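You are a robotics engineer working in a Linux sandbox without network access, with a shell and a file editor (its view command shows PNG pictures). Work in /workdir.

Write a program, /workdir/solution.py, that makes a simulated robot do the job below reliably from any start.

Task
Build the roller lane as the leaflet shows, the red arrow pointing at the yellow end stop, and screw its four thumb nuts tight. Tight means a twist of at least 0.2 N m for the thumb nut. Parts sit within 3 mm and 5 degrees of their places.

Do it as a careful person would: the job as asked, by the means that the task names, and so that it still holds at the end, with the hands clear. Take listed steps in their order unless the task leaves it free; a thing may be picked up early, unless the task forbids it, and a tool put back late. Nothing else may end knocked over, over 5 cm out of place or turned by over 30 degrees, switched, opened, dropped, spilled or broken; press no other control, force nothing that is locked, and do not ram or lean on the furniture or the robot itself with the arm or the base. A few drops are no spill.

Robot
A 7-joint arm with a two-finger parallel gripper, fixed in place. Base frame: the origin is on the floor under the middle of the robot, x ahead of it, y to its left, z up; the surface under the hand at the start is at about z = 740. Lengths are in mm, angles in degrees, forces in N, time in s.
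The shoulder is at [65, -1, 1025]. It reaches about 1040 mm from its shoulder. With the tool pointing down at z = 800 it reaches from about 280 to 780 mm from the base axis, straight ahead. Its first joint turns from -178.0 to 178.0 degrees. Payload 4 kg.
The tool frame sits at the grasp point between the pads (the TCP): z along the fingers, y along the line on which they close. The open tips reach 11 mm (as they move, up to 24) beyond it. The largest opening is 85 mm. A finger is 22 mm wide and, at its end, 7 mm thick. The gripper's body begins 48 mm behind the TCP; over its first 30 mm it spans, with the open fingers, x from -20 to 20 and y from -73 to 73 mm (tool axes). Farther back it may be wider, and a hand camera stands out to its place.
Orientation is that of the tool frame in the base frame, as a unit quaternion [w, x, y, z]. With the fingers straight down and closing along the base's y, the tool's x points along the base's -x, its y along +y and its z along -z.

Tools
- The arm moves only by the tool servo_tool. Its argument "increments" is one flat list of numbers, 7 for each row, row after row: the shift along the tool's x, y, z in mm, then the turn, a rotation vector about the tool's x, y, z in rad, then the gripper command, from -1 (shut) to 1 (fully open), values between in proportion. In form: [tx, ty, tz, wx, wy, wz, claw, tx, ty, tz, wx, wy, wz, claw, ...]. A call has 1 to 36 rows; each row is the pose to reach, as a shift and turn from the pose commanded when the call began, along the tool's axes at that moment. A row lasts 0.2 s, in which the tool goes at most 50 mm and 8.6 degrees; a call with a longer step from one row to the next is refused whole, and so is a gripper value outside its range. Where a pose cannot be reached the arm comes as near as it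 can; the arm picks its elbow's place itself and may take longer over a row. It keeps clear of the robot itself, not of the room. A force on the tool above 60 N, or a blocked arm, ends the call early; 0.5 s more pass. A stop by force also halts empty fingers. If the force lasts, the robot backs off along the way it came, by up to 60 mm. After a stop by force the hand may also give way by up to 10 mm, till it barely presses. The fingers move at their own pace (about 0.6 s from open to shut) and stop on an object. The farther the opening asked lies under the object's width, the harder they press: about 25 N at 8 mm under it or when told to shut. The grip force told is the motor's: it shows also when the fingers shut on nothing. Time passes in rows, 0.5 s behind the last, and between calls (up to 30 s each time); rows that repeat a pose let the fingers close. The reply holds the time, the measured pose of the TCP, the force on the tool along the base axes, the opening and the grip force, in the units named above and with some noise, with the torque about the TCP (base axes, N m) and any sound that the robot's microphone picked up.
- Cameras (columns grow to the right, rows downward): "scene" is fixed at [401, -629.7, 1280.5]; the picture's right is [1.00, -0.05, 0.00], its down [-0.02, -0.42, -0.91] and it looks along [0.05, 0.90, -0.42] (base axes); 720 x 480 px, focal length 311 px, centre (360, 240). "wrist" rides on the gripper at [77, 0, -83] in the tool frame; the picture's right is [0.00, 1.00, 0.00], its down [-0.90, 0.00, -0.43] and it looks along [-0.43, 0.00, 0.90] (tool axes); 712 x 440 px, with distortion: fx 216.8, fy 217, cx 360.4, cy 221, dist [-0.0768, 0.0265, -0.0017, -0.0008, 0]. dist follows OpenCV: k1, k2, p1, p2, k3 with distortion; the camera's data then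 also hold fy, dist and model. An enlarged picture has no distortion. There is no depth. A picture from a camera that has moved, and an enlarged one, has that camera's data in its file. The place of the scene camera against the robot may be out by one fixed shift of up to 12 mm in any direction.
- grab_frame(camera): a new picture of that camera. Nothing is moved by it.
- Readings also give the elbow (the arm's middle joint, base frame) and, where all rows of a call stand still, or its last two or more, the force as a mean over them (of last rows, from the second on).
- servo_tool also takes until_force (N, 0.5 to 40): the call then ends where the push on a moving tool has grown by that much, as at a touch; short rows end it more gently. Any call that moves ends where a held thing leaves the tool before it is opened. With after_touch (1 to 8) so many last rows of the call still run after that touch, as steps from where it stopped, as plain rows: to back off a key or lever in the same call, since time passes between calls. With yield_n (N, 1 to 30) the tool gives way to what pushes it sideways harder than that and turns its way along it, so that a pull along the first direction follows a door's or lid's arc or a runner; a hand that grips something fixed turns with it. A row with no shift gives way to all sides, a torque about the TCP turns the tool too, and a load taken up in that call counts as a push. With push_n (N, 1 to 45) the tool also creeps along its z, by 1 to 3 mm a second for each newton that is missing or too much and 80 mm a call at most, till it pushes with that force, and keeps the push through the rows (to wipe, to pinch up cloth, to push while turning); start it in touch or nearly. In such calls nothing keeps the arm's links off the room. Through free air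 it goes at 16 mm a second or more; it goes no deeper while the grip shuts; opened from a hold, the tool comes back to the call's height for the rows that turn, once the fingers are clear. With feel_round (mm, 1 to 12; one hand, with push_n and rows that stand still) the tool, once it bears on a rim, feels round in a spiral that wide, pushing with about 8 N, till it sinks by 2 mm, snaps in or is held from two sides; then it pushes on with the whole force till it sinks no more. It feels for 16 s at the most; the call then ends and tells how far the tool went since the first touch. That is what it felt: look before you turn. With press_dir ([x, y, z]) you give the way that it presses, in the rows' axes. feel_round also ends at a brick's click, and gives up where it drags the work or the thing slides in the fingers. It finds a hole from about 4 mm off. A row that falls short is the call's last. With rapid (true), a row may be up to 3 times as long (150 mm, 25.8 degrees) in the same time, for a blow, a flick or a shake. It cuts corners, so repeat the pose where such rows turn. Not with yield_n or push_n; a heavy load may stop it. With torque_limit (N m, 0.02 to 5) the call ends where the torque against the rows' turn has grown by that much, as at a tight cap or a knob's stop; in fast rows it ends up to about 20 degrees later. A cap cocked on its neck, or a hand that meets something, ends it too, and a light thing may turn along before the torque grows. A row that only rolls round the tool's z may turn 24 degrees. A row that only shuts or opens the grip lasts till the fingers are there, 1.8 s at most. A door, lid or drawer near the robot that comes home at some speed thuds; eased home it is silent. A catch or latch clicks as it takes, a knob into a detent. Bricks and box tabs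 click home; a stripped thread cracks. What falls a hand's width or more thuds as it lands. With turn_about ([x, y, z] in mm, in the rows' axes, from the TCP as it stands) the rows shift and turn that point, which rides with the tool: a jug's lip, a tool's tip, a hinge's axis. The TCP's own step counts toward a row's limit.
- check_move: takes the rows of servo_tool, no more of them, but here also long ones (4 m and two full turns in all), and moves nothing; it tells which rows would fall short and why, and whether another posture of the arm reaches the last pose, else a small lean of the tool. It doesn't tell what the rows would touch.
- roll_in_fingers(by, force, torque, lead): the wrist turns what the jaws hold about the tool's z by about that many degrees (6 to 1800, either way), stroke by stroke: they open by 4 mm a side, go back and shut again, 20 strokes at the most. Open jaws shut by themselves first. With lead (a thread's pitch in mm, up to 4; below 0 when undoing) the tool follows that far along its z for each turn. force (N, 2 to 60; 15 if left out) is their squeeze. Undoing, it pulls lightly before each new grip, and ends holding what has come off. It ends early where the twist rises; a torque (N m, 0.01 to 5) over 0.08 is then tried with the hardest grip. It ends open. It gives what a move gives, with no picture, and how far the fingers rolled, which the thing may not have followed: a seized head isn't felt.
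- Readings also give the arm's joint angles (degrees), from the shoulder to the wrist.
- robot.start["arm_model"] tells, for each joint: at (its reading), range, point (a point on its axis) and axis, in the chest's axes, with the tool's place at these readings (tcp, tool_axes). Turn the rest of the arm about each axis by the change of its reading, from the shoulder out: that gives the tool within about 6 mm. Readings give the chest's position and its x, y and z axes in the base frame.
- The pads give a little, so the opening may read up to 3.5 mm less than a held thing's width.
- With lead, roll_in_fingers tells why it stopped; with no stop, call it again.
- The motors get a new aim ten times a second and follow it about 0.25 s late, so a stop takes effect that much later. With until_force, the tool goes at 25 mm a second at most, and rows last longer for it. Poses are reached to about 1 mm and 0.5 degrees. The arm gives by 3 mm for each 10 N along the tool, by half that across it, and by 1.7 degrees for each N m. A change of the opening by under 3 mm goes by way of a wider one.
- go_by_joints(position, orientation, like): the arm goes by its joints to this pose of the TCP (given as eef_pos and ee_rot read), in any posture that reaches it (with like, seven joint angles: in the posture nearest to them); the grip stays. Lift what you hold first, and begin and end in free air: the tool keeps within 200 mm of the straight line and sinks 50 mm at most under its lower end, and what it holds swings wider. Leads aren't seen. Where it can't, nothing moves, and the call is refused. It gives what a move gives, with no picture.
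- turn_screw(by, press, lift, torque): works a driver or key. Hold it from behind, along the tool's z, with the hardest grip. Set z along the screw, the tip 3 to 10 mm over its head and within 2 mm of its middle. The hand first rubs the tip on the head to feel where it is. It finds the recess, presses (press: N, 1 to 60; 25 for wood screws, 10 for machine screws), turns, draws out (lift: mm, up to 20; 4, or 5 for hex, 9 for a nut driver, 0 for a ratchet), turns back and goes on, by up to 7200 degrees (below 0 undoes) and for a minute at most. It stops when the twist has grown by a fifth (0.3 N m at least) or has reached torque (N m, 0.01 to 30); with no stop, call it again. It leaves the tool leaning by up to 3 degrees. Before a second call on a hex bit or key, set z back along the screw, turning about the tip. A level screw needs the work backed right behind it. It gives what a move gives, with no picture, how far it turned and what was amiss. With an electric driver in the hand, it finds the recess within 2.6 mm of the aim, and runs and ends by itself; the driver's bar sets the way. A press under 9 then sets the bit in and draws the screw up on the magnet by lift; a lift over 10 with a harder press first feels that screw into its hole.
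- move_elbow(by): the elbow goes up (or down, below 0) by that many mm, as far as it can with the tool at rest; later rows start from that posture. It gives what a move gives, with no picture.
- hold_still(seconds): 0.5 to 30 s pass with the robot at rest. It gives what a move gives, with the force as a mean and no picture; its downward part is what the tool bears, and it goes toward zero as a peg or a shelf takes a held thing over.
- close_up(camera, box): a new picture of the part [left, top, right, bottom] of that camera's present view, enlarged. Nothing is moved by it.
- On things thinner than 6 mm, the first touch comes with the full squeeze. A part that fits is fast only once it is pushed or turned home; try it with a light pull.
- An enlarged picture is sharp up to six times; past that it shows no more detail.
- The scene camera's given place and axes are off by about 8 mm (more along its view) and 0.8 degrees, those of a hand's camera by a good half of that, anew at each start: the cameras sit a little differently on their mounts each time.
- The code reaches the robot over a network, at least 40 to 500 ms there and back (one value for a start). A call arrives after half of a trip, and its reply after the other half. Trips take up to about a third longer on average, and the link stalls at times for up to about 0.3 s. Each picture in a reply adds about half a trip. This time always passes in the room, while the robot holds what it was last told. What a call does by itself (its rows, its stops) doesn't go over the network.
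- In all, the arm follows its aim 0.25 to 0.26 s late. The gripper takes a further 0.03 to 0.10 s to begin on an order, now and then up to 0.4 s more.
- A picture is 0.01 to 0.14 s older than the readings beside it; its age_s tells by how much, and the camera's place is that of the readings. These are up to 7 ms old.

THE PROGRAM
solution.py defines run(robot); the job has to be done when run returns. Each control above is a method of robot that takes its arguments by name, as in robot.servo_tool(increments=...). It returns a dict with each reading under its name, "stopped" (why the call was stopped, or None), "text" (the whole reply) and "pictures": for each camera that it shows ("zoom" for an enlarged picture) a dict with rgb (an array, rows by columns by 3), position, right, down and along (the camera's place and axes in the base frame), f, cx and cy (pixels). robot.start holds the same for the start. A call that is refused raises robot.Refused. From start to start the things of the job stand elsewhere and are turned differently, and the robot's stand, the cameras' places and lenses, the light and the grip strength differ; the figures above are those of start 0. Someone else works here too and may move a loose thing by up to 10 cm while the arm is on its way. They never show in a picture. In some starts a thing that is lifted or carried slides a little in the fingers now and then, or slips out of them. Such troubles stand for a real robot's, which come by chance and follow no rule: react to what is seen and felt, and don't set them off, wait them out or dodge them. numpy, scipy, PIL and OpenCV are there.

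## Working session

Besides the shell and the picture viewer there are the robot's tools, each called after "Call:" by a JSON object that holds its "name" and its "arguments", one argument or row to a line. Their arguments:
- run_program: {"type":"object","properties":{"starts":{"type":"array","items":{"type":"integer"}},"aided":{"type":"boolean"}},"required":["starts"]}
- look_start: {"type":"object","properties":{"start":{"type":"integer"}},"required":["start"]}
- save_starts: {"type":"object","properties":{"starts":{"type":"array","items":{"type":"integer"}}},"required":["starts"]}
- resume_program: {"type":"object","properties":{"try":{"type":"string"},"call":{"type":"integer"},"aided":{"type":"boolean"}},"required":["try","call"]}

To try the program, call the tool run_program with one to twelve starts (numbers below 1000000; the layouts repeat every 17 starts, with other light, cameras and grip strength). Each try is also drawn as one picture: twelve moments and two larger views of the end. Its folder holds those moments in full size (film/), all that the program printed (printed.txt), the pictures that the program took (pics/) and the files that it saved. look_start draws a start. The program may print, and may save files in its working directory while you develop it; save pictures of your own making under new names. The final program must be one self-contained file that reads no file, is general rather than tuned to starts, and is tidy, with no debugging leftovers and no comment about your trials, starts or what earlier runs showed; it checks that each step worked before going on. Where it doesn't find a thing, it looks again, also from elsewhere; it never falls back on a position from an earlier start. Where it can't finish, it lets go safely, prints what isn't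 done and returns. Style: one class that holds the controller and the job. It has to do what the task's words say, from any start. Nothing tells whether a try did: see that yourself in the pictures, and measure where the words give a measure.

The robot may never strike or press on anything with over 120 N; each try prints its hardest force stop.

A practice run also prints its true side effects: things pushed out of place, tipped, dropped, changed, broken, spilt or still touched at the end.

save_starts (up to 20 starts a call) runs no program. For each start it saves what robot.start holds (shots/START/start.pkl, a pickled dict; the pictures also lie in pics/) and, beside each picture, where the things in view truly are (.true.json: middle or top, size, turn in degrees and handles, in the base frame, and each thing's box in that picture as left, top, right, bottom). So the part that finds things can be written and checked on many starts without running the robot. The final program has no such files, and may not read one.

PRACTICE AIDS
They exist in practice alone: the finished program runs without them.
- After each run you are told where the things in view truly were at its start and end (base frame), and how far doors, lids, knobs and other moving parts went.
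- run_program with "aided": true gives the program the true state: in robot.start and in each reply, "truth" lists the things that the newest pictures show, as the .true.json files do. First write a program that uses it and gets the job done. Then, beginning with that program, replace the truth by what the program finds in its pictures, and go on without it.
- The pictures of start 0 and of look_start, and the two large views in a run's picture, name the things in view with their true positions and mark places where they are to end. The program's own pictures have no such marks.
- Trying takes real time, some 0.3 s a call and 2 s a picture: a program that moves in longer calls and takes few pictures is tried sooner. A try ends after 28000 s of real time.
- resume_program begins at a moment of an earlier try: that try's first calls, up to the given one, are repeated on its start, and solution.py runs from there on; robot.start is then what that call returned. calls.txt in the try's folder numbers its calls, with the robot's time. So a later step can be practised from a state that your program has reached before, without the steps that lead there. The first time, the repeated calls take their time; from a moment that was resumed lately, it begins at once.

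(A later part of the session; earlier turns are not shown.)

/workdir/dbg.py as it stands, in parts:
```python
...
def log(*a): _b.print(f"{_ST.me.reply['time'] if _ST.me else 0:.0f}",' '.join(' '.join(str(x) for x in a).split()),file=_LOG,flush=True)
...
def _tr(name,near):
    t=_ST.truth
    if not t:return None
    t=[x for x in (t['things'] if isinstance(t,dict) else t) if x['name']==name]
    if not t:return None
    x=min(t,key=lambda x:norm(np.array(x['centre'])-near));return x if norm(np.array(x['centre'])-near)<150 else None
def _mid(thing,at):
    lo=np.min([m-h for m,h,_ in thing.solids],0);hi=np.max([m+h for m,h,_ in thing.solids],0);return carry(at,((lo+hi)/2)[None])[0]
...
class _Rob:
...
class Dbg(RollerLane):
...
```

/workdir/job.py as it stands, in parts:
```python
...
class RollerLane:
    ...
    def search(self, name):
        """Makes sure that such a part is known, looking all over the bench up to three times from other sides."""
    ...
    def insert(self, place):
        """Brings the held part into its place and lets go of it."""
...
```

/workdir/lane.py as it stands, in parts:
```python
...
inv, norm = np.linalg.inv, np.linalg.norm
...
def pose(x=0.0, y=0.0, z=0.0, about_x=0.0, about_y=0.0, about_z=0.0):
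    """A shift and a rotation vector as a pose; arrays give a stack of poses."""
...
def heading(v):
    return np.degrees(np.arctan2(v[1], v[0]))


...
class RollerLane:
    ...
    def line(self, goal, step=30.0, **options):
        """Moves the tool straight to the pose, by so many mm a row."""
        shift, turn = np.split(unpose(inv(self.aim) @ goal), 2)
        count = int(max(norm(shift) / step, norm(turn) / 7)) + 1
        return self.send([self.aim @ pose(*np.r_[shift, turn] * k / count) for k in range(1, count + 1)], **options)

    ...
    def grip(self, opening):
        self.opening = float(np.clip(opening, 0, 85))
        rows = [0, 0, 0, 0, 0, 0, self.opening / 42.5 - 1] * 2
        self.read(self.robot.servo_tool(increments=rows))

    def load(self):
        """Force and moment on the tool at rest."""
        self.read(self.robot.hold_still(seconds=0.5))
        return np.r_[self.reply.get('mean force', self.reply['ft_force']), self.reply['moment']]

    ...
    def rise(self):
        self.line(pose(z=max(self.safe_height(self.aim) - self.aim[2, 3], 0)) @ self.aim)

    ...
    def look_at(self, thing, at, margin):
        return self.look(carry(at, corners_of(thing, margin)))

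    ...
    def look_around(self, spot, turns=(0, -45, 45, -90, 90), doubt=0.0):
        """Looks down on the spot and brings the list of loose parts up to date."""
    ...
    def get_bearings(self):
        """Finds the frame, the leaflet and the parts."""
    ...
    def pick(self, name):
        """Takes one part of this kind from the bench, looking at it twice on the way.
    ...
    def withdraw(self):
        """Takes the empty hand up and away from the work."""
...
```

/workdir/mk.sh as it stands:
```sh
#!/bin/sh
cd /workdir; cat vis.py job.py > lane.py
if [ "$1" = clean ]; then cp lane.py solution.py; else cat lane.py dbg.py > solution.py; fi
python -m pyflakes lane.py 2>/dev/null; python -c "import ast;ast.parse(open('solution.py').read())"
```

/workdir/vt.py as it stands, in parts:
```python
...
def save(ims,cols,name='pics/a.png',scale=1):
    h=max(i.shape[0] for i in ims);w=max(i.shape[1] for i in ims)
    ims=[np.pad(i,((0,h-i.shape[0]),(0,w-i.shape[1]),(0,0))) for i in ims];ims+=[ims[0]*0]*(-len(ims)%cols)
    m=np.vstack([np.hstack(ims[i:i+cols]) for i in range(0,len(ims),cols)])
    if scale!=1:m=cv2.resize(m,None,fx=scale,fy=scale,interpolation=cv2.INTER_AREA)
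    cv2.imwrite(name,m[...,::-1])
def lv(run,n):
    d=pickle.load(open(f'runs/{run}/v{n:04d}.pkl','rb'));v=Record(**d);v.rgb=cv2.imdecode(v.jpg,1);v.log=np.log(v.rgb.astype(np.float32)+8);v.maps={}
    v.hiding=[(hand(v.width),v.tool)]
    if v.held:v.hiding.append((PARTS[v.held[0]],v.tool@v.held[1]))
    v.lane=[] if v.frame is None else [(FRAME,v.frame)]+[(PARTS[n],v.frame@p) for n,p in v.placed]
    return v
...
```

```bash
cd /workdir && grep -v " mv \| load " /tmp/mock/011_start5/log.txt | grep -A9 "PICK entry\|PICK guide" | cut -c1-170 | head -60
```

```text
96 PICK entry plate call 87
99 locate [89] 0.69 1.00 [893.7 -57.8 739.8 41. ] moved [ 1.1 0. 0. -0.4]
99 plan (180, 30, 8) 32 25
101 locate [89, 91] 0.70 1.00 [893.8 -57.8 739.8 41. ] moved [ 0.1 -0. 0. 0. ]
113 frame_in_place 97 True 0.67 [-0.3 -0. -0.1]
114 hold 99 0.48 w 5.5
120 lowered [0] [-0. -0. -2.5 -0. -0. 0. ] 4s
128 seen 112 8 0.45
128 off [ 0.1 -2.9 -0.9 0. -0.3 -0.1]
128 PICK brake roller call 112
--
489 PICK guide rail call 422
493 locate [424] 0.78 1.00 [207.1 485. 751.8 44. ] moved [-0.1 0.3 0. 0.1]
493 plan (180, 0, 0) 34 1
494 locate [424, 426] 0.65 0.93 [207. 485. 751.8 44.1] moved [-0. 0.1 0. 0. ]
504 frame_in_place 432 True 0.63 [-0. 0.8 0.1]
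505 hold 434 0.73 w 21.5
509 lowered [19.] [ 0. -0. 19. 0. 0. 0.] 2s
511 lowered [4.] [ 0. -0. 4. 0. 0. 0.] 2s
513 lowered [0] [ 0. -0. -2.5 0. 0. 0. ] 2s
518 seen 447 4 0.74
518 PICK guide rail call 447
521 locate [449] 0.79 1.00 [172.3 520.8 751.8 44. ] moved [-0.1 0.2 0. 0. ]
521 plan (180, 0, 0) 34 1
523 locate [449, 451] 0.65 0.93 [172.3 520.9 751.8 44.1] moved [0. 0.1 0. 0. ]
533 frame_in_place 457 True 0.64 [-0.1 -1.8 0.1]
534 hold 459 0.81 ('APPLIED', array([ 0., -0., 4., -0., -0., 0.])) w 21.5
537 lowered [19.] [ 0. -0. 19. 0. 0. -0.] 2s
540 lowered [4.] [ 0. -0. 4. 0. 0. 0.] 3s
542 lowered [0] [ 0. -0. -2.5 0. 0. -0. ] 2s
547 seen 472 4 0.73
```

```bash
cd /workdir && cat > exp5.py <<'E'

def run(robot):
    me=_ST.me=Dbg(_Rob(robot));rng=np.random.default_rng(int(abs(me.tool[1,3])*10))
    try:
        me.get_bearings()
        for name in ['end stop','entry plate','steel roller','brake roller','keeper strip','guide rail','spacer','spacer','thumb nut']:
            try:
                if not me.loose[name]:continue
                me.pick(name);h=rng.uniform(0,35);o=me.held.origin;t=me.held.thing
                tilt=np.array([rng.normal()*2,rng.normal()*3])
                me.line(pose(z=h)@me.aim@pose(about_x=tilt[0],about_y=tilt[1]));me.held=None
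                me.grip(t.width+4);me.load();me.opening=70.;me.line(pose(z=65-h)@me.aim);v=me.look_at(t,o,60)
                x=_tr(name,_mid(t,o))
                log('DROP',name,round(45+h),v.id,x and (inv(o)[:3,:3]@(x['centre']-_mid(t,o))).round(),x and x.get('tilt'),x and round((x.get('yaw',0)-heading(o[:,0]))%90))
                n=len(me.loose[name]);me.look_around(o[:2,3]);log('REFOUND',name,len(me.loose[name])-n)
                me.loose[name]=[a for a in me.loose[name] if norm(a[:2,3]-o[:2,3])>20] or me.loose[name]
            except me.troubles as e: log('ERR',e);me.held=None;me.grip(60);me.rise()
        me.withdraw()
    except Exception: log(_tb.format_exc());raise
E
cat lane.py dbg.py exp5.py > solution.py
```

```text
(no output)
```

Call:
{"name": "run_program", "arguments": {
  "starts": [102,105,106,107,109,111,112,113],
  "aided": true
}}

```text
start 102: the program ran to its end; ended at 275 s after 212 calls; force stops 0; side effects: none; picture: runs/016_start102/film.png
truly, at the start (base frame, mm): lane frame middle [535.0, 309.0, 787.0], turned -62.0 degrees; steel roller middle [772.0, 110.0, 760.0], turned 43.0 degrees; steel roller middle [661.0, 8.0, 760.0], turned 43.0 degrees; brake roller middle [698.0, 42.0, 760.0], turned 43.0 degrees; steel roller middle [845.0, 177.0, 760.0], turned 43.0 degrees; steel roller middle [735.0, 76.0, 760.0], turned 43.0 degrees; brake roller middle [809.0, 143.0, 760.0], turned 43.0 degrees; end stop middle [97.0, 635.0, 775.0], turned 117.0 degrees; entry plate middle [880.0, -67.0, 759.0], turned -140.0 degrees; spacer middle [368.0, 161.0, 751.0], turned 170.0 degrees; spacer middle [207.0, 356.0, 751.0], turned 175.0 degrees; keeper strip middle [326.0, 510.0, 756.0], turned 41.0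 degrees; guide rail middle [260.0, 585.0, 758.0], turned 41.0 degrees; spacer middle [467.0, 58.0, 751.0], turned -49.0 degrees; spacer middle [371.0, 213.0, 751.0], turned 6.0 degrees; keeper strip middle [295.0, 546.0, 756.0], turned 41.0 degrees
truly, at the end (base frame, mm): lane frame middle [535.0, 309.0, 787.0], turned -62.0 degrees; steel roller middle [772.0, 110.0, 760.0], turned 43.0 degrees; steel roller middle [661.0, 10.0, 760.0], turned 42.0 degrees; brake roller middle [696.0, 44.0, 760.0], turned 42.0 degrees; steel roller middle [845.0, 177.0, 760.0], turned 42.0 degrees; steel roller middle [735.0, 75.0, 760.0], turned 43.0 degrees; brake roller middle [808.0, 144.0, 760.0], turned 42.0 degrees; end stop middle [109.0, 603.0, 749.0], turned -57.0 degrees; entry plate middle [875.0, -48.0, 747.0], turned 25.0 degrees; spacer middle [374.0, 165.0, 751.0], turned 150.0 degrees; spacer middle [206.0, 351.0, 751.0], turned -175.0 degrees; keeper strip middle [326.0, 512.0, 756.0], turned 41.0 degrees; guide rail middle [257.0, 584.0, 758.0], turned 41.0 degrees; spacer middle [464.0, 59.0, 751.0], turned -52.0 degrees; spacer middle [371.0, 213.0, 751.0], turned 6.0 degrees; keeper strip middle [295.0, 546.0, 756.0], turned 41.0 degrees

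start 105: the program ran to its end; ended at 314 s after 212 calls; force stops 0; side effects: lane spacer on the floor; picture: runs/016_start105/film.png
truly, at the start (base frame, mm): lane frame middle [463.0, -170.0, 787.0], turned 89.0 degrees; steel roller middle [494.0, -490.0, 760.0], turned -7.0 degrees; steel roller middle [345.0, -471.0, 760.0], turned -7.0 degrees; brake roller middle [395.0, -478.0, 760.0], turned -7.0 degrees; steel roller middle [749.0, -464.0, 754.0], turned 20.0 degrees; steel roller middle [444.0, -484.0, 760.0], turned -7.0 degrees; brake roller middle [544.0, -496.0, 760.0], turned -7.0 degrees; end stop middle [381.0, 367.0, 775.0], turned 101.0 degrees; entry plate middle [569.0, -643.0, 759.0], turned -83.0 degrees; spacer middle [273.0, -45.0, 751.0], turned 64.0 degrees; spacer middle [320.0, 171.0, 751.0], turned 104.0 degrees; keeper strip middle [511.0, 115.0, 756.0], turned 6.0 degrees; guide rail middle [500.0, 215.0, 758.0], turned 6.0 degrees; spacer middle [303.0, -1.0, 751.0], turned -154.0 degrees; spacer middle [636.0, -58.0, 751.0], turned 77.0 degrees; keeper strip middle [506.0, 163.0, 756.0], turned 6.0 degrees
truly, at the end (base frame, mm): lane frame middle [463.0, -170.0, 787.0], turned 89.0 degrees; steel roller middle [494.0, -490.0, 760.0], turned -7.0 degrees; steel roller middle [345.0, -472.0, 760.0], turned -7.0 degrees; brake roller middle [395.0, -478.0, 760.0], turned -7.0 degrees; steel roller middle [749.0, -464.0, 754.0], turned 20.0 degrees; steel roller middle [444.0, -484.0, 760.0], turned -7.0 degrees; brake roller middle [544.0, -495.0, 760.0], turned -7.0 degrees; end stop middle [361.0, 399.0, 749.0], turned -85.0 degrees; entry plate middle [559.0, -673.0, 747.0], turned 96.0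 degrees; spacer middle [266.0, -43.0, 751.0], turned 51.0 degrees; spacer middle [333.0, 147.0, 8.0], turned -90.0 degrees; keeper strip middle [512.0, 115.0, 756.0], turned 6.0 degrees; guide rail middle [500.0, 215.0, 758.0], turned 6.0 degrees; spacer middle [303.0, -1.0, 751.0], turned -154.0 degrees; spacer middle [636.0, -58.0, 751.0], turned 77.0 degrees; keeper strip middle [506.0, 163.0, 756.0], turned 6.0 degrees

start 106: the program ran to its end; ended at 306 s after 214 calls; force stops 0; side effects: lane nut on the floor; picture: runs/016_start106/film.png
truly, at the start (base frame, mm): lane frame middle [463.0, 16.0, 787.0], turned -89.0 degrees; steel roller middle [566.0, -335.0, 760.0], turned -17.0 degrees; steel roller middle [422.0, -291.0, 760.0], turned -17.0 degrees; brake roller middle [470.0, -306.0, 760.0], turned -17.0 degrees; steel roller middle [661.0, -365.0, 760.0], turned -17.0 degrees; steel roller middle [518.0, -321.0, 760.0], turned -17.0 degrees; brake roller middle [613.0, -350.0, 760.0], turned -17.0 degrees; end stop middle [400.0, 477.0, 775.0], turned 75.0 degrees; entry plate middle [442.0, -502.0, 759.0], turned 88.0 degrees; spacer middle [589.0, -21.0, 751.0], turned 49.0 degrees; spacer middle [346.0, -136.0, 751.0], turned 16.0 degrees; keeper strip middle [481.0, 239.0, 756.0], turned 2.0 degrees; guide rail middle [478.0, 339.0, 758.0], turned 2.0 degrees; spacer middle [319.0, 152.0, 751.0], turned -139.0 degrees; spacer middle [306.0, 97.0, 751.0], turned -49.0 degrees; keeper strip middle [479.0, 287.0, 756.0], turned 2.0 degrees
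truly, at the end (base frame, mm): lane frame middle [463.0, 16.0, 787.0], turned -89.0 degrees; steel roller middle [566.0, -335.0, 760.0], turned -17.0 degrees; steel roller middle [420.0, -290.0, 760.0], turned -17.0 degrees; brake roller middle [469.0, -304.0, 760.0], turned -18.0 degrees; steel roller middle [661.0, -365.0, 760.0], turned -17.0 degrees; steel roller middle [518.0, -321.0, 760.0], turned -17.0 degrees; brake roller middle [613.0, -350.0, 760.0], turned -17.0 degrees; end stop middle [402.0, 480.0, 775.0], turned 79.0 degrees; entry plate middle [443.0, -475.0, 747.0], turned -97.0 degrees; spacer middle [589.0, -21.0, 751.0], turned 49.0 degrees; spacer middle [312.0, -86.0, 748.0], turned 128.0 degrees; keeper strip middle [481.0, 239.0, 756.0], turned 2.0 degrees; guide rail middle [480.0, 341.0, 758.0], turned 2.0 degrees; spacer middle [320.0, 153.0, 751.0], turned -128.0 degrees; spacer middle [306.0, 97.0, 751.0], turned -49.0 degrees; keeper strip middle [479.0, 287.0, 756.0], turned 2.0 degrees

start 107: the program ran to its end; ended at 370 s after 195 calls; force stops 0; side effects: none; picture: runs/016_start107/film.png
truly, at the start (base frame, mm): lane frame middle [464.0, 252.0, 787.0], turned -45.0 degrees; steel roller middle [711.0, 66.0, 760.0], turned 57.0 degrees; steel roller middle [595.0, -130.0, 754.0], turned -134.0 degrees; brake roller middle [658.0, -18.0, 760.0], turned 57.0 degrees; steel roller middle [765.0, 150.0, 760.0], turned 57.0 degrees; steel roller middle [684.0, 24.0, 760.0], turned 57.0 degrees; brake roller middle [738.0, 108.0, 760.0], turned 57.0 degrees; end stop middle [159.0, 615.0, 775.0], turned -37.0 degrees; entry plate middle [894.0, -57.0, 759.0], turned -49.0 degrees; spacer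 middle [6.0, 512.0, 751.0], turned 104.0 degrees; spacer middle [514.0, 451.0, 751.0], turned 35.0 degrees; keeper strip middle [301.0, 444.0, 756.0], turned 45.0 degrees; guide rail middle [207.0, 485.0, 758.0], turned 44.0 degrees; spacer middle [549.0, 341.0, 751.0], turned -49.0 degrees; spacer middle [663.0, 258.0, 751.0], turned -157.0 degrees; keeper strip middle [267.0, 478.0, 756.0], turned 45.0 degrees
truly, at the end (base frame, mm): lane frame middle [464.0, 252.0, 787.0], turned -45.0 degrees; steel roller middle [711.0, 66.0, 760.0], turned 57.0 degrees; steel roller middle [595.0, -130.0, 754.0], turned -136.0 degrees; brake roller middle [654.0, -18.0, 760.0], turned 57.0 degrees; steel roller middle [765.0, 150.0, 760.0], turned 57.0 degrees; steel roller middle [684.0, 23.0, 760.0], turned 57.0 degrees; brake roller middle [738.0, 108.0, 760.0], turned 57.0 degrees; end stop middle [198.0, 587.0, 764.0], turned -38.0 degrees; entry plate middle [905.0, -119.0, 759.0], turned -48.0 degrees; spacer middle [14.0, 501.0, 748.0], turned 30.0 degrees; spacer middle [514.0, 451.0, 751.0], turned 35.0 degrees; keeper strip middle [300.0, 447.0, 756.0], turned 44.0 degrees; guide rail middle [208.0, 485.0, 758.0], turned 44.0 degrees; spacer middle [555.0, 337.0, 751.0], turned -38.0 degrees; spacer middle [663.0, 258.0, 751.0], turned -157.0 degrees; keeper strip middle [267.0, 478.0, 756.0], turned 45.0 degrees

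start 109: the program ran to its end; ended at 278 s after 202 calls; force stops 0; side effects: none; picture: runs/016_start109/film.png
truly, at the start (base frame, mm): lane frame middle [391.0, 371.0, 787.0], turned -47.0 degrees; steel roller middle [625.0, 179.0, 760.0], turned 50.0 degrees; steel roller middle [529.0, 64.0, 760.0], turned 50.0 degrees; brake roller middle [561.0, 102.0, 760.0], turned 50.0 degrees; steel roller middle [689.0, 256.0, 760.0], turned 50.0 degrees; steel roller middle [593.0, 141.0, 760.0], turned 50.0 degrees; brake roller middle [657.0, 218.0, 760.0], turned 50.0 degrees; end stop middle [51.0, 741.0, 775.0], turned -67.0 degrees; entry plate middle [783.0, 65.0, 759.0], turned 59.0 degrees; spacer middle [164.0, 413.0, 751.0], turned -130.0 degrees; spacer middle [129.0, 437.0, 751.0], turned 132.0 degrees; keeper strip middle [213.0, 581.0, 756.0], turned 45.0 degrees; guide rail middle [142.0, 652.0, 758.0], turned 45.0 degrees; spacer middle [90.0, 453.0, 751.0], turned 47.0 degrees; spacer middle [343.0, 592.0, 751.0], turned 31.0 degrees; keeper strip middle [179.0, 615.0, 756.0], turned 45.0 degrees
truly, at the end (base frame, mm): lane frame middle [391.0, 371.0, 787.0], turned -47.0 degrees; steel roller middle [625.0, 179.0, 760.0], turned 50.0 degrees; steel roller middle [528.0, 62.0, 760.0], turned 50.0 degrees; brake roller middle [560.0, 106.0, 760.0], turned 49.0 degrees; steel roller middle [689.0, 256.0, 760.0], turned 50.0 degrees; steel roller middle [593.0, 141.0, 760.0], turned 50.0 degrees; brake roller middle [657.0, 218.0, 760.0], turned 50.0 degrees; end stop middle [26.0, 793.0, 749.0], turned 116.0 degrees; entry plate middle [782.0, 63.0, 759.0], turned 58.0 degrees; spacer middle [166.0, 400.0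, 748.0], turned -174.0 degrees; spacer middle [136.0, 442.0, 748.0], turned -178.0 degrees; keeper strip middle [215.0, 581.0, 756.0], turned 45.0 degrees; guide rail middle [144.0, 655.0, 758.0], turned 46.0 degrees; spacer middle [90.0, 453.0, 751.0], turned 47.0 degrees; spacer middle [343.0, 592.0, 751.0], turned 31.0 degrees; keeper strip middle [179.0, 615.0, 756.0], turned 45.0 degrees

start 111: the program ran to its end; ended at 303 s after 210 calls; force stops 0; side effects: none; picture: runs/016_start111/film.png
truly, at the start (base frame, mm): lane frame middle [481.0, -151.0, 787.0], turned -88.0 degrees; steel roller middle [557.0, -496.0, 760.0], turned 4.0 degrees; steel roller middle [408.0, -506.0, 760.0], turned 4.0 degrees; brake roller middle [458.0, -503.0, 760.0], turned 4.0 degrees; steel roller middle [657.0, -489.0, 760.0], turned 4.0 degrees; steel roller middle [507.0, -499.0, 760.0], turned 4.0 degrees; brake roller middle [607.0, -492.0, 760.0], turned 4.0 degrees; end stop middle [531.0, 379.0, 775.0], turned -76.0 degrees; entry plate middle [323.0, -647.0, 759.0], turned 6.0 degrees; spacer middle [606.0, -109.0, 751.0], turned 150.0 degrees; spacer middle [342.0, 21.0, 751.0], turned 84.0 degrees; keeper strip middle [490.0, 125.0, 756.0], turned 3.0 degrees; guide rail middle [484.0, 225.0, 758.0], turned 3.0 degrees; spacer middle [395.0, 63.0, 751.0], turned 16.0 degrees; spacer middle [284.0, -163.0, 751.0], turned -118.0 degrees; keeper strip middle [487.0, 173.0, 756.0], turned 3.0 degrees
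truly, at the end (base frame, mm): lane frame middle [481.0, -151.0, 787.0], turned -88.0 degrees; steel roller middle [557.0, -496.0, 760.0], turned 4.0 degrees; steel roller middle [408.0, -508.0, 760.0], turned 4.0 degrees; brake roller middle [457.0, -499.0, 760.0], turned 5.0 degrees; steel roller middle [657.0, -489.0, 760.0], turned 4.0 degrees; steel roller middle [507.0, -500.0, 760.0], turned 4.0 degrees; brake roller middle [607.0, -493.0, 760.0], turned 4.0 degrees; end stop middle [514.0, 377.0, 775.0], turned -73.0 degrees; entry plate middle [322.0, -648.0, 759.0], turned 7.0 degrees; spacer middle [606.0, -109.0, 751.0], turned 150.0 degrees; spacer middle [284.0, 20.0, 748.0], turned 90.0 degrees; keeper strip middle [488.0, 126.0, 756.0], turned 3.0 degrees; guide rail middle [483.0, 225.0, 758.0], turned 3.0 degrees; spacer middle [395.0, 63.0, 751.0], turned 16.0 degrees; spacer middle [295.0, -168.0, 748.0], turned -115.0 degrees; keeper strip middle [487.0, 173.0, 756.0], turned 3.0 degrees

start 112: the program ran to its end; ended at 294 s after 208 calls; force stops 0; side effects: none; picture: runs/016_start112/film.png
truly, at the start (base frame, mm): lane frame middle [471.0, -54.0, 787.0], turned -89.0 degrees; steel roller middle [472.0, -358.0, 760.0], turned 13.0 degrees; steel roller middle [326.0, -392.0, 760.0], turned 13.0 degrees; brake roller middle [375.0, -381.0, 760.0], turned 13.0 degrees; steel roller middle [728.0, -342.0, 754.0], turned -143.0 degrees; steel roller middle [424.0, -369.0, 760.0], turned 13.0 degrees; brake roller middle [521.0, -347.0, 760.0], turned 13.0 degrees; end stop middle [568.0, 434.0, 775.0], turned 94.0 degrees; entry plate middle [406.0, -577.0, 759.0], turned 161.0 degrees; spacer middle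 [607.0, 168.0, 751.0], turned 111.0 degrees; spacer middle [349.0, 144.0, 751.0], turned 21.0 degrees; keeper strip middle [456.0, 221.0, 756.0], turned 2.0 degrees; guide rail middle [452.0, 320.0, 758.0], turned 2.0 degrees; spacer middle [273.0, 211.0, 751.0], turned -124.0 degrees; spacer middle [326.0, 93.0, 751.0], turned 118.0 degrees; keeper strip middle [454.0, 269.0, 756.0], turned 2.0 degrees
truly, at the end (base frame, mm): lane frame middle [471.0, -54.0, 787.0], turned -89.0 degrees; steel roller middle [472.0, -358.0, 760.0], turned 13.0 degrees; steel roller middle [323.0, -391.0, 760.0], turned 13.0 degrees; brake roller middle [377.0, -378.0, 760.0], turned 13.0 degrees; steel roller middle [728.0, -342.0, 754.0], turned -143.0 degrees; steel roller middle [424.0, -370.0, 760.0], turned 13.0 degrees; brake roller middle [521.0, -347.0, 760.0], turned 13.0 degrees; end stop middle [560.0, 427.0, 775.0], turned 84.0 degrees; entry plate middle [405.0, -577.0, 759.0], turned 164.0 degrees; spacer middle [607.0, 168.0, 751.0], turned 111.0 degrees; spacer middle [349.0, 144.0, 751.0], turned 21.0 degrees; keeper strip middle [459.0, 219.0, 756.0], turned 2.0 degrees; guide rail middle [456.0, 322.0, 758.0], turned 2.0 degrees; spacer middle [284.0, 220.0, 748.0], turned -52.0 degrees; spacer middle [314.0, 109.0, 748.0], turned 33.0 degrees; keeper strip middle [454.0, 269.0, 756.0], turned 2.0 degrees

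start 113: the program ran to its end; ended at 312 s after 202 calls; force stops 0; side effects: none; picture: runs/016_start113/film.png
truly, at the start (base frame, mm): lane frame middle [358.0, 358.0, 787.0], turned -45.0 degrees; steel roller middle [627.0, 147.0, 760.0], turned 40.0 degrees; steel roller middle [512.0, 50.0, 760.0], turned 40.0 degrees; brake roller middle [551.0, 82.0, 760.0], turned 40.0 degrees; steel roller middle [704.0, 211.0, 760.0], turned 40.0 degrees; steel roller middle [589.0, 115.0, 760.0], turned 40.0 degrees; brake roller middle [665.0, 179.0, 760.0], turned 40.0 degrees; end stop middle [-14.0, 741.0, 775.0], turned -31.0 degrees; entry plate middle [762.0, 8.0, 759.0], turned 117.0 degrees; spacer middle [216.0, 318.0, 751.0], turned 161.0 degrees; spacer middle [196.0, 352.0, 751.0], turned 167.0 degrees; keeper strip middle [187.0, 589.0, 756.0], turned 47.0 degrees; guide rail middle [114.0, 657.0, 758.0], turned 47.0 degrees; spacer middle [399.0, 497.0, 751.0], turned 69.0 degrees; spacer middle [101.0, 447.0, 751.0], turned -145.0 degrees; keeper strip middle [152.0, 621.0, 756.0], turned 47.0 degrees
truly, at the end (base frame, mm): lane frame middle [358.0, 358.0, 787.0], turned -45.0 degrees; steel roller middle [627.0, 147.0, 760.0], turned 40.0 degrees; steel roller middle [511.0, 50.0, 760.0], turned 40.0 degrees; brake roller middle [553.0, 82.0, 760.0], turned 40.0 degrees; steel roller middle [704.0, 211.0, 760.0], turned 40.0 degrees; steel roller middle [589.0, 115.0, 760.0], turned 40.0 degrees; brake roller middle [665.0, 179.0, 760.0], turned 40.0 degrees; end stop middle [-45.0, 762.0, 749.0], turned 161.0 degrees; entry plate middle [756.0, 9.0, 759.0], turned 112.0 degrees; spacer middle [202.0, 302.0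, 748.0], turned 138.0 degrees; spacer middle [197.0, 346.0, 748.0], turned -171.0 degrees; keeper strip middle [188.0, 590.0, 756.0], turned 47.0 degrees; guide rail middle [112.0, 656.0, 758.0], turned 47.0 degrees; spacer middle [399.0, 497.0, 751.0], turned 69.0 degrees; spacer middle [101.0, 447.0, 751.0], turned -145.0 degrees; keeper strip middle [152.0, 621.0, 756.0], turned 47.0 degrees
```

```bash
cd /workdir; for r in runs/016_*; do echo $r; grep -h "DROP\|ERR" $r/log.txt | cut -d' ' -f3- | sed 's/\[ /[/; s/\. / /g' | grep -v "keeper\|guide\|roller" | tr '\n' ';' | cut -c1-400; echo; done; cat > /tmp/d.py <<'E'
import sys,re,glob;sys.path.insert(0,'/workdir')
from vt import *
ims=[]
for r in sorted(glob.glob('runs/016_*')):
    for l in open(r+'/log.txt'):
        m=re.search(r'DROP (end stop|entry plate|thumb nut) \d+ (\d+)',l)
        if m:
            im=cv2.resize(lv(r[5:],int(m[2])).rgb,(320,199));cv2.putText(im,r[-3:]+' '+m[2],(4,18),0,.6,(255,255,0),2);ims.append(im)
save(ims,6,'/tmp/m.png')
E
python /tmp/d.py
```

```text
runs/016_start102
end stop 48 59 [-3 -34 -26.] 94 6;entry plate 71 77 [17 -9 -12.] 103 75;spacer 79 168 [7 4 0.] 0 60;spacer 58 186 [-1 -4 0.] 0 5;thumb nut 66 205 None None None;

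runs/016_start105
end stop 64 59 [-13 36 -25.] 94 84;entry plate 79 79 [-13 -28 -12.] 103 89;spacer 64 169 None None None;spacer 53 186 [-7 2 1.] 0 51;thumb nut 46 205 None None None;

runs/016_start106
end stop 51 59 [-1 -4 -0.] 0 4;entry plate 50 78 [-1 -27 -13.] 103 85;spacer 79 171 [-33 49 -3.] 90 38;spacer 46 188 [2 1 -0.] 0 52;thumb nut 73 205 None None None;

runs/016_start107
end stop 59 59 [1 -48 -11.] 69 89;the entry plate is not where it was seen;spacer 52 151 [8 -11 -3.] 90 30;spacer 72 169 [7 -4 0.] 0 52;thumb nut 56 188 None None None;

runs/016_start109
end stop 54 57 [-2 58 -25.] 94 3;entry plate 72 74 [-1 2 0.] 0 89;spacer 56 159 [2 -13 -2.] 90 6;spacer 74 178 [7 5 -2.] 90 2;thumb nut 77 195 None None None;

runs/016_start111
end stop 67 59 [-16 3 1.] 0 2;entry plate 62 76 [-1 1 0.] 0 0;spacer 58 165 [-58 -0 -2.] 90 0;spacer 62 182 [11 -5 -2.] 90 65;thumb nut 63 203 None None None;

runs/016_start112
end stop 66 59 [-8 -6 0.] 0 80;entry plate 46 78 [-1 1 -0.] 0 3;spacer 80 163 [-12 16 -3.] 90 33;spacer 72 182 [11 9 -3.] 90 38;thumb nut 66 199 None None None;

runs/016_start113
end stop 75 59 [2 37 -26.] 94 12;entry plate 76 76 [-5 4 -0.] 0 85;spacer 68 161 [-14 -16 -3.] 90 48;spacer 71 178 [1 -6 -3.] 90 9;thumb nut 58 195 None None None;
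```

View /tmp/m.png

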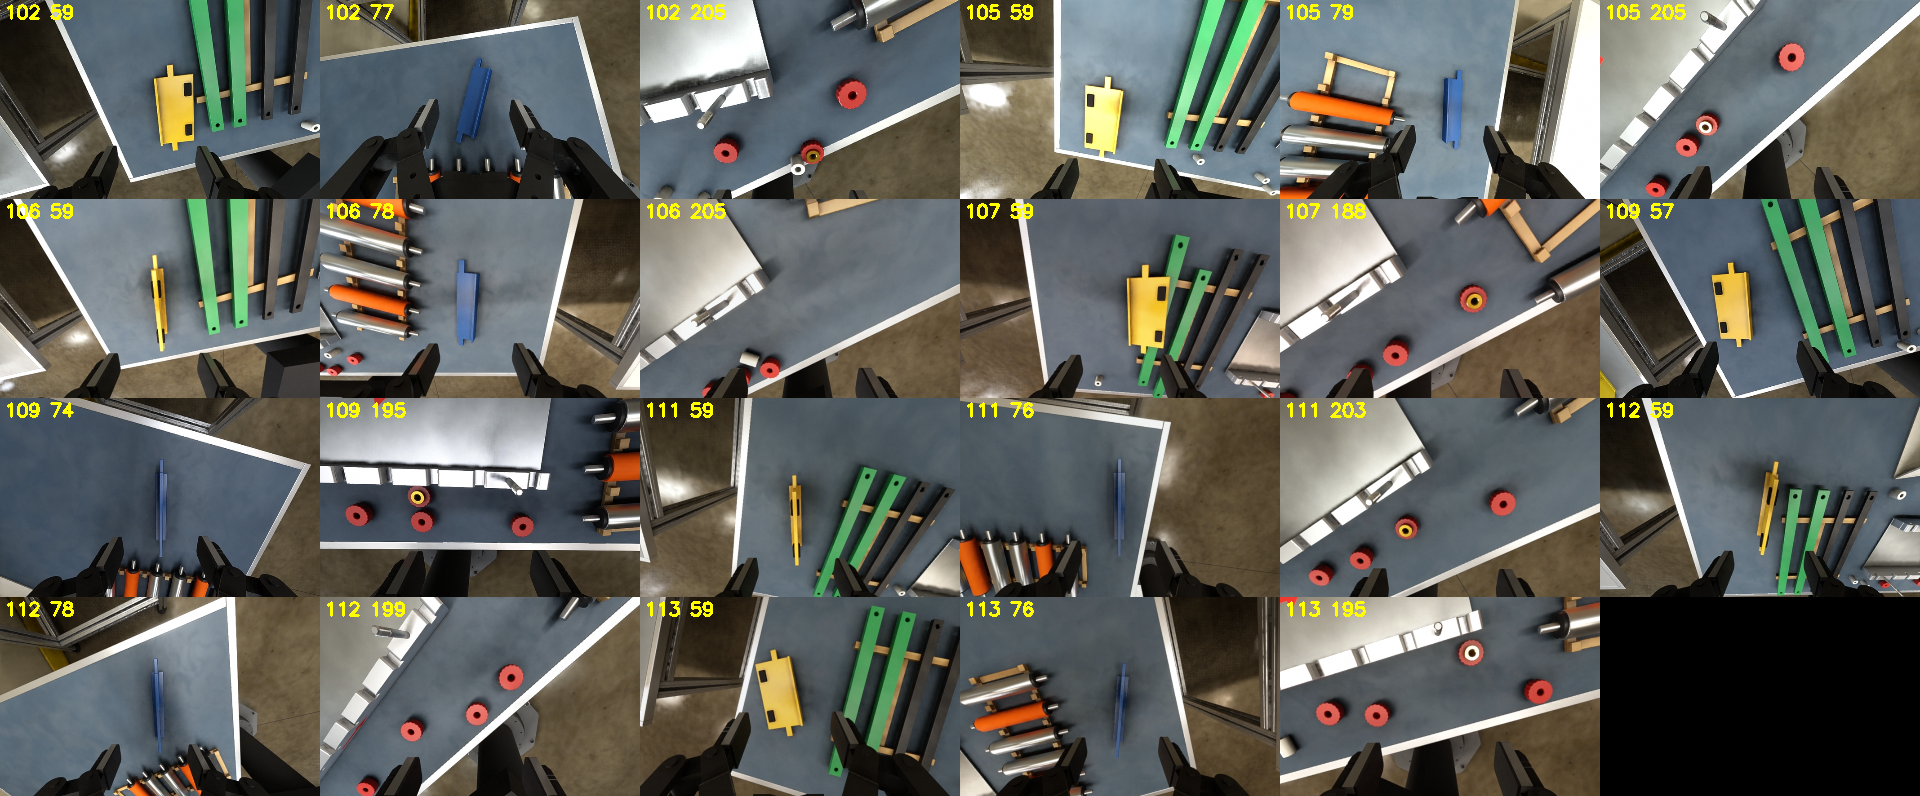

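```bash
cd /workdir
./mk.sh
```

```text
(no output)
```

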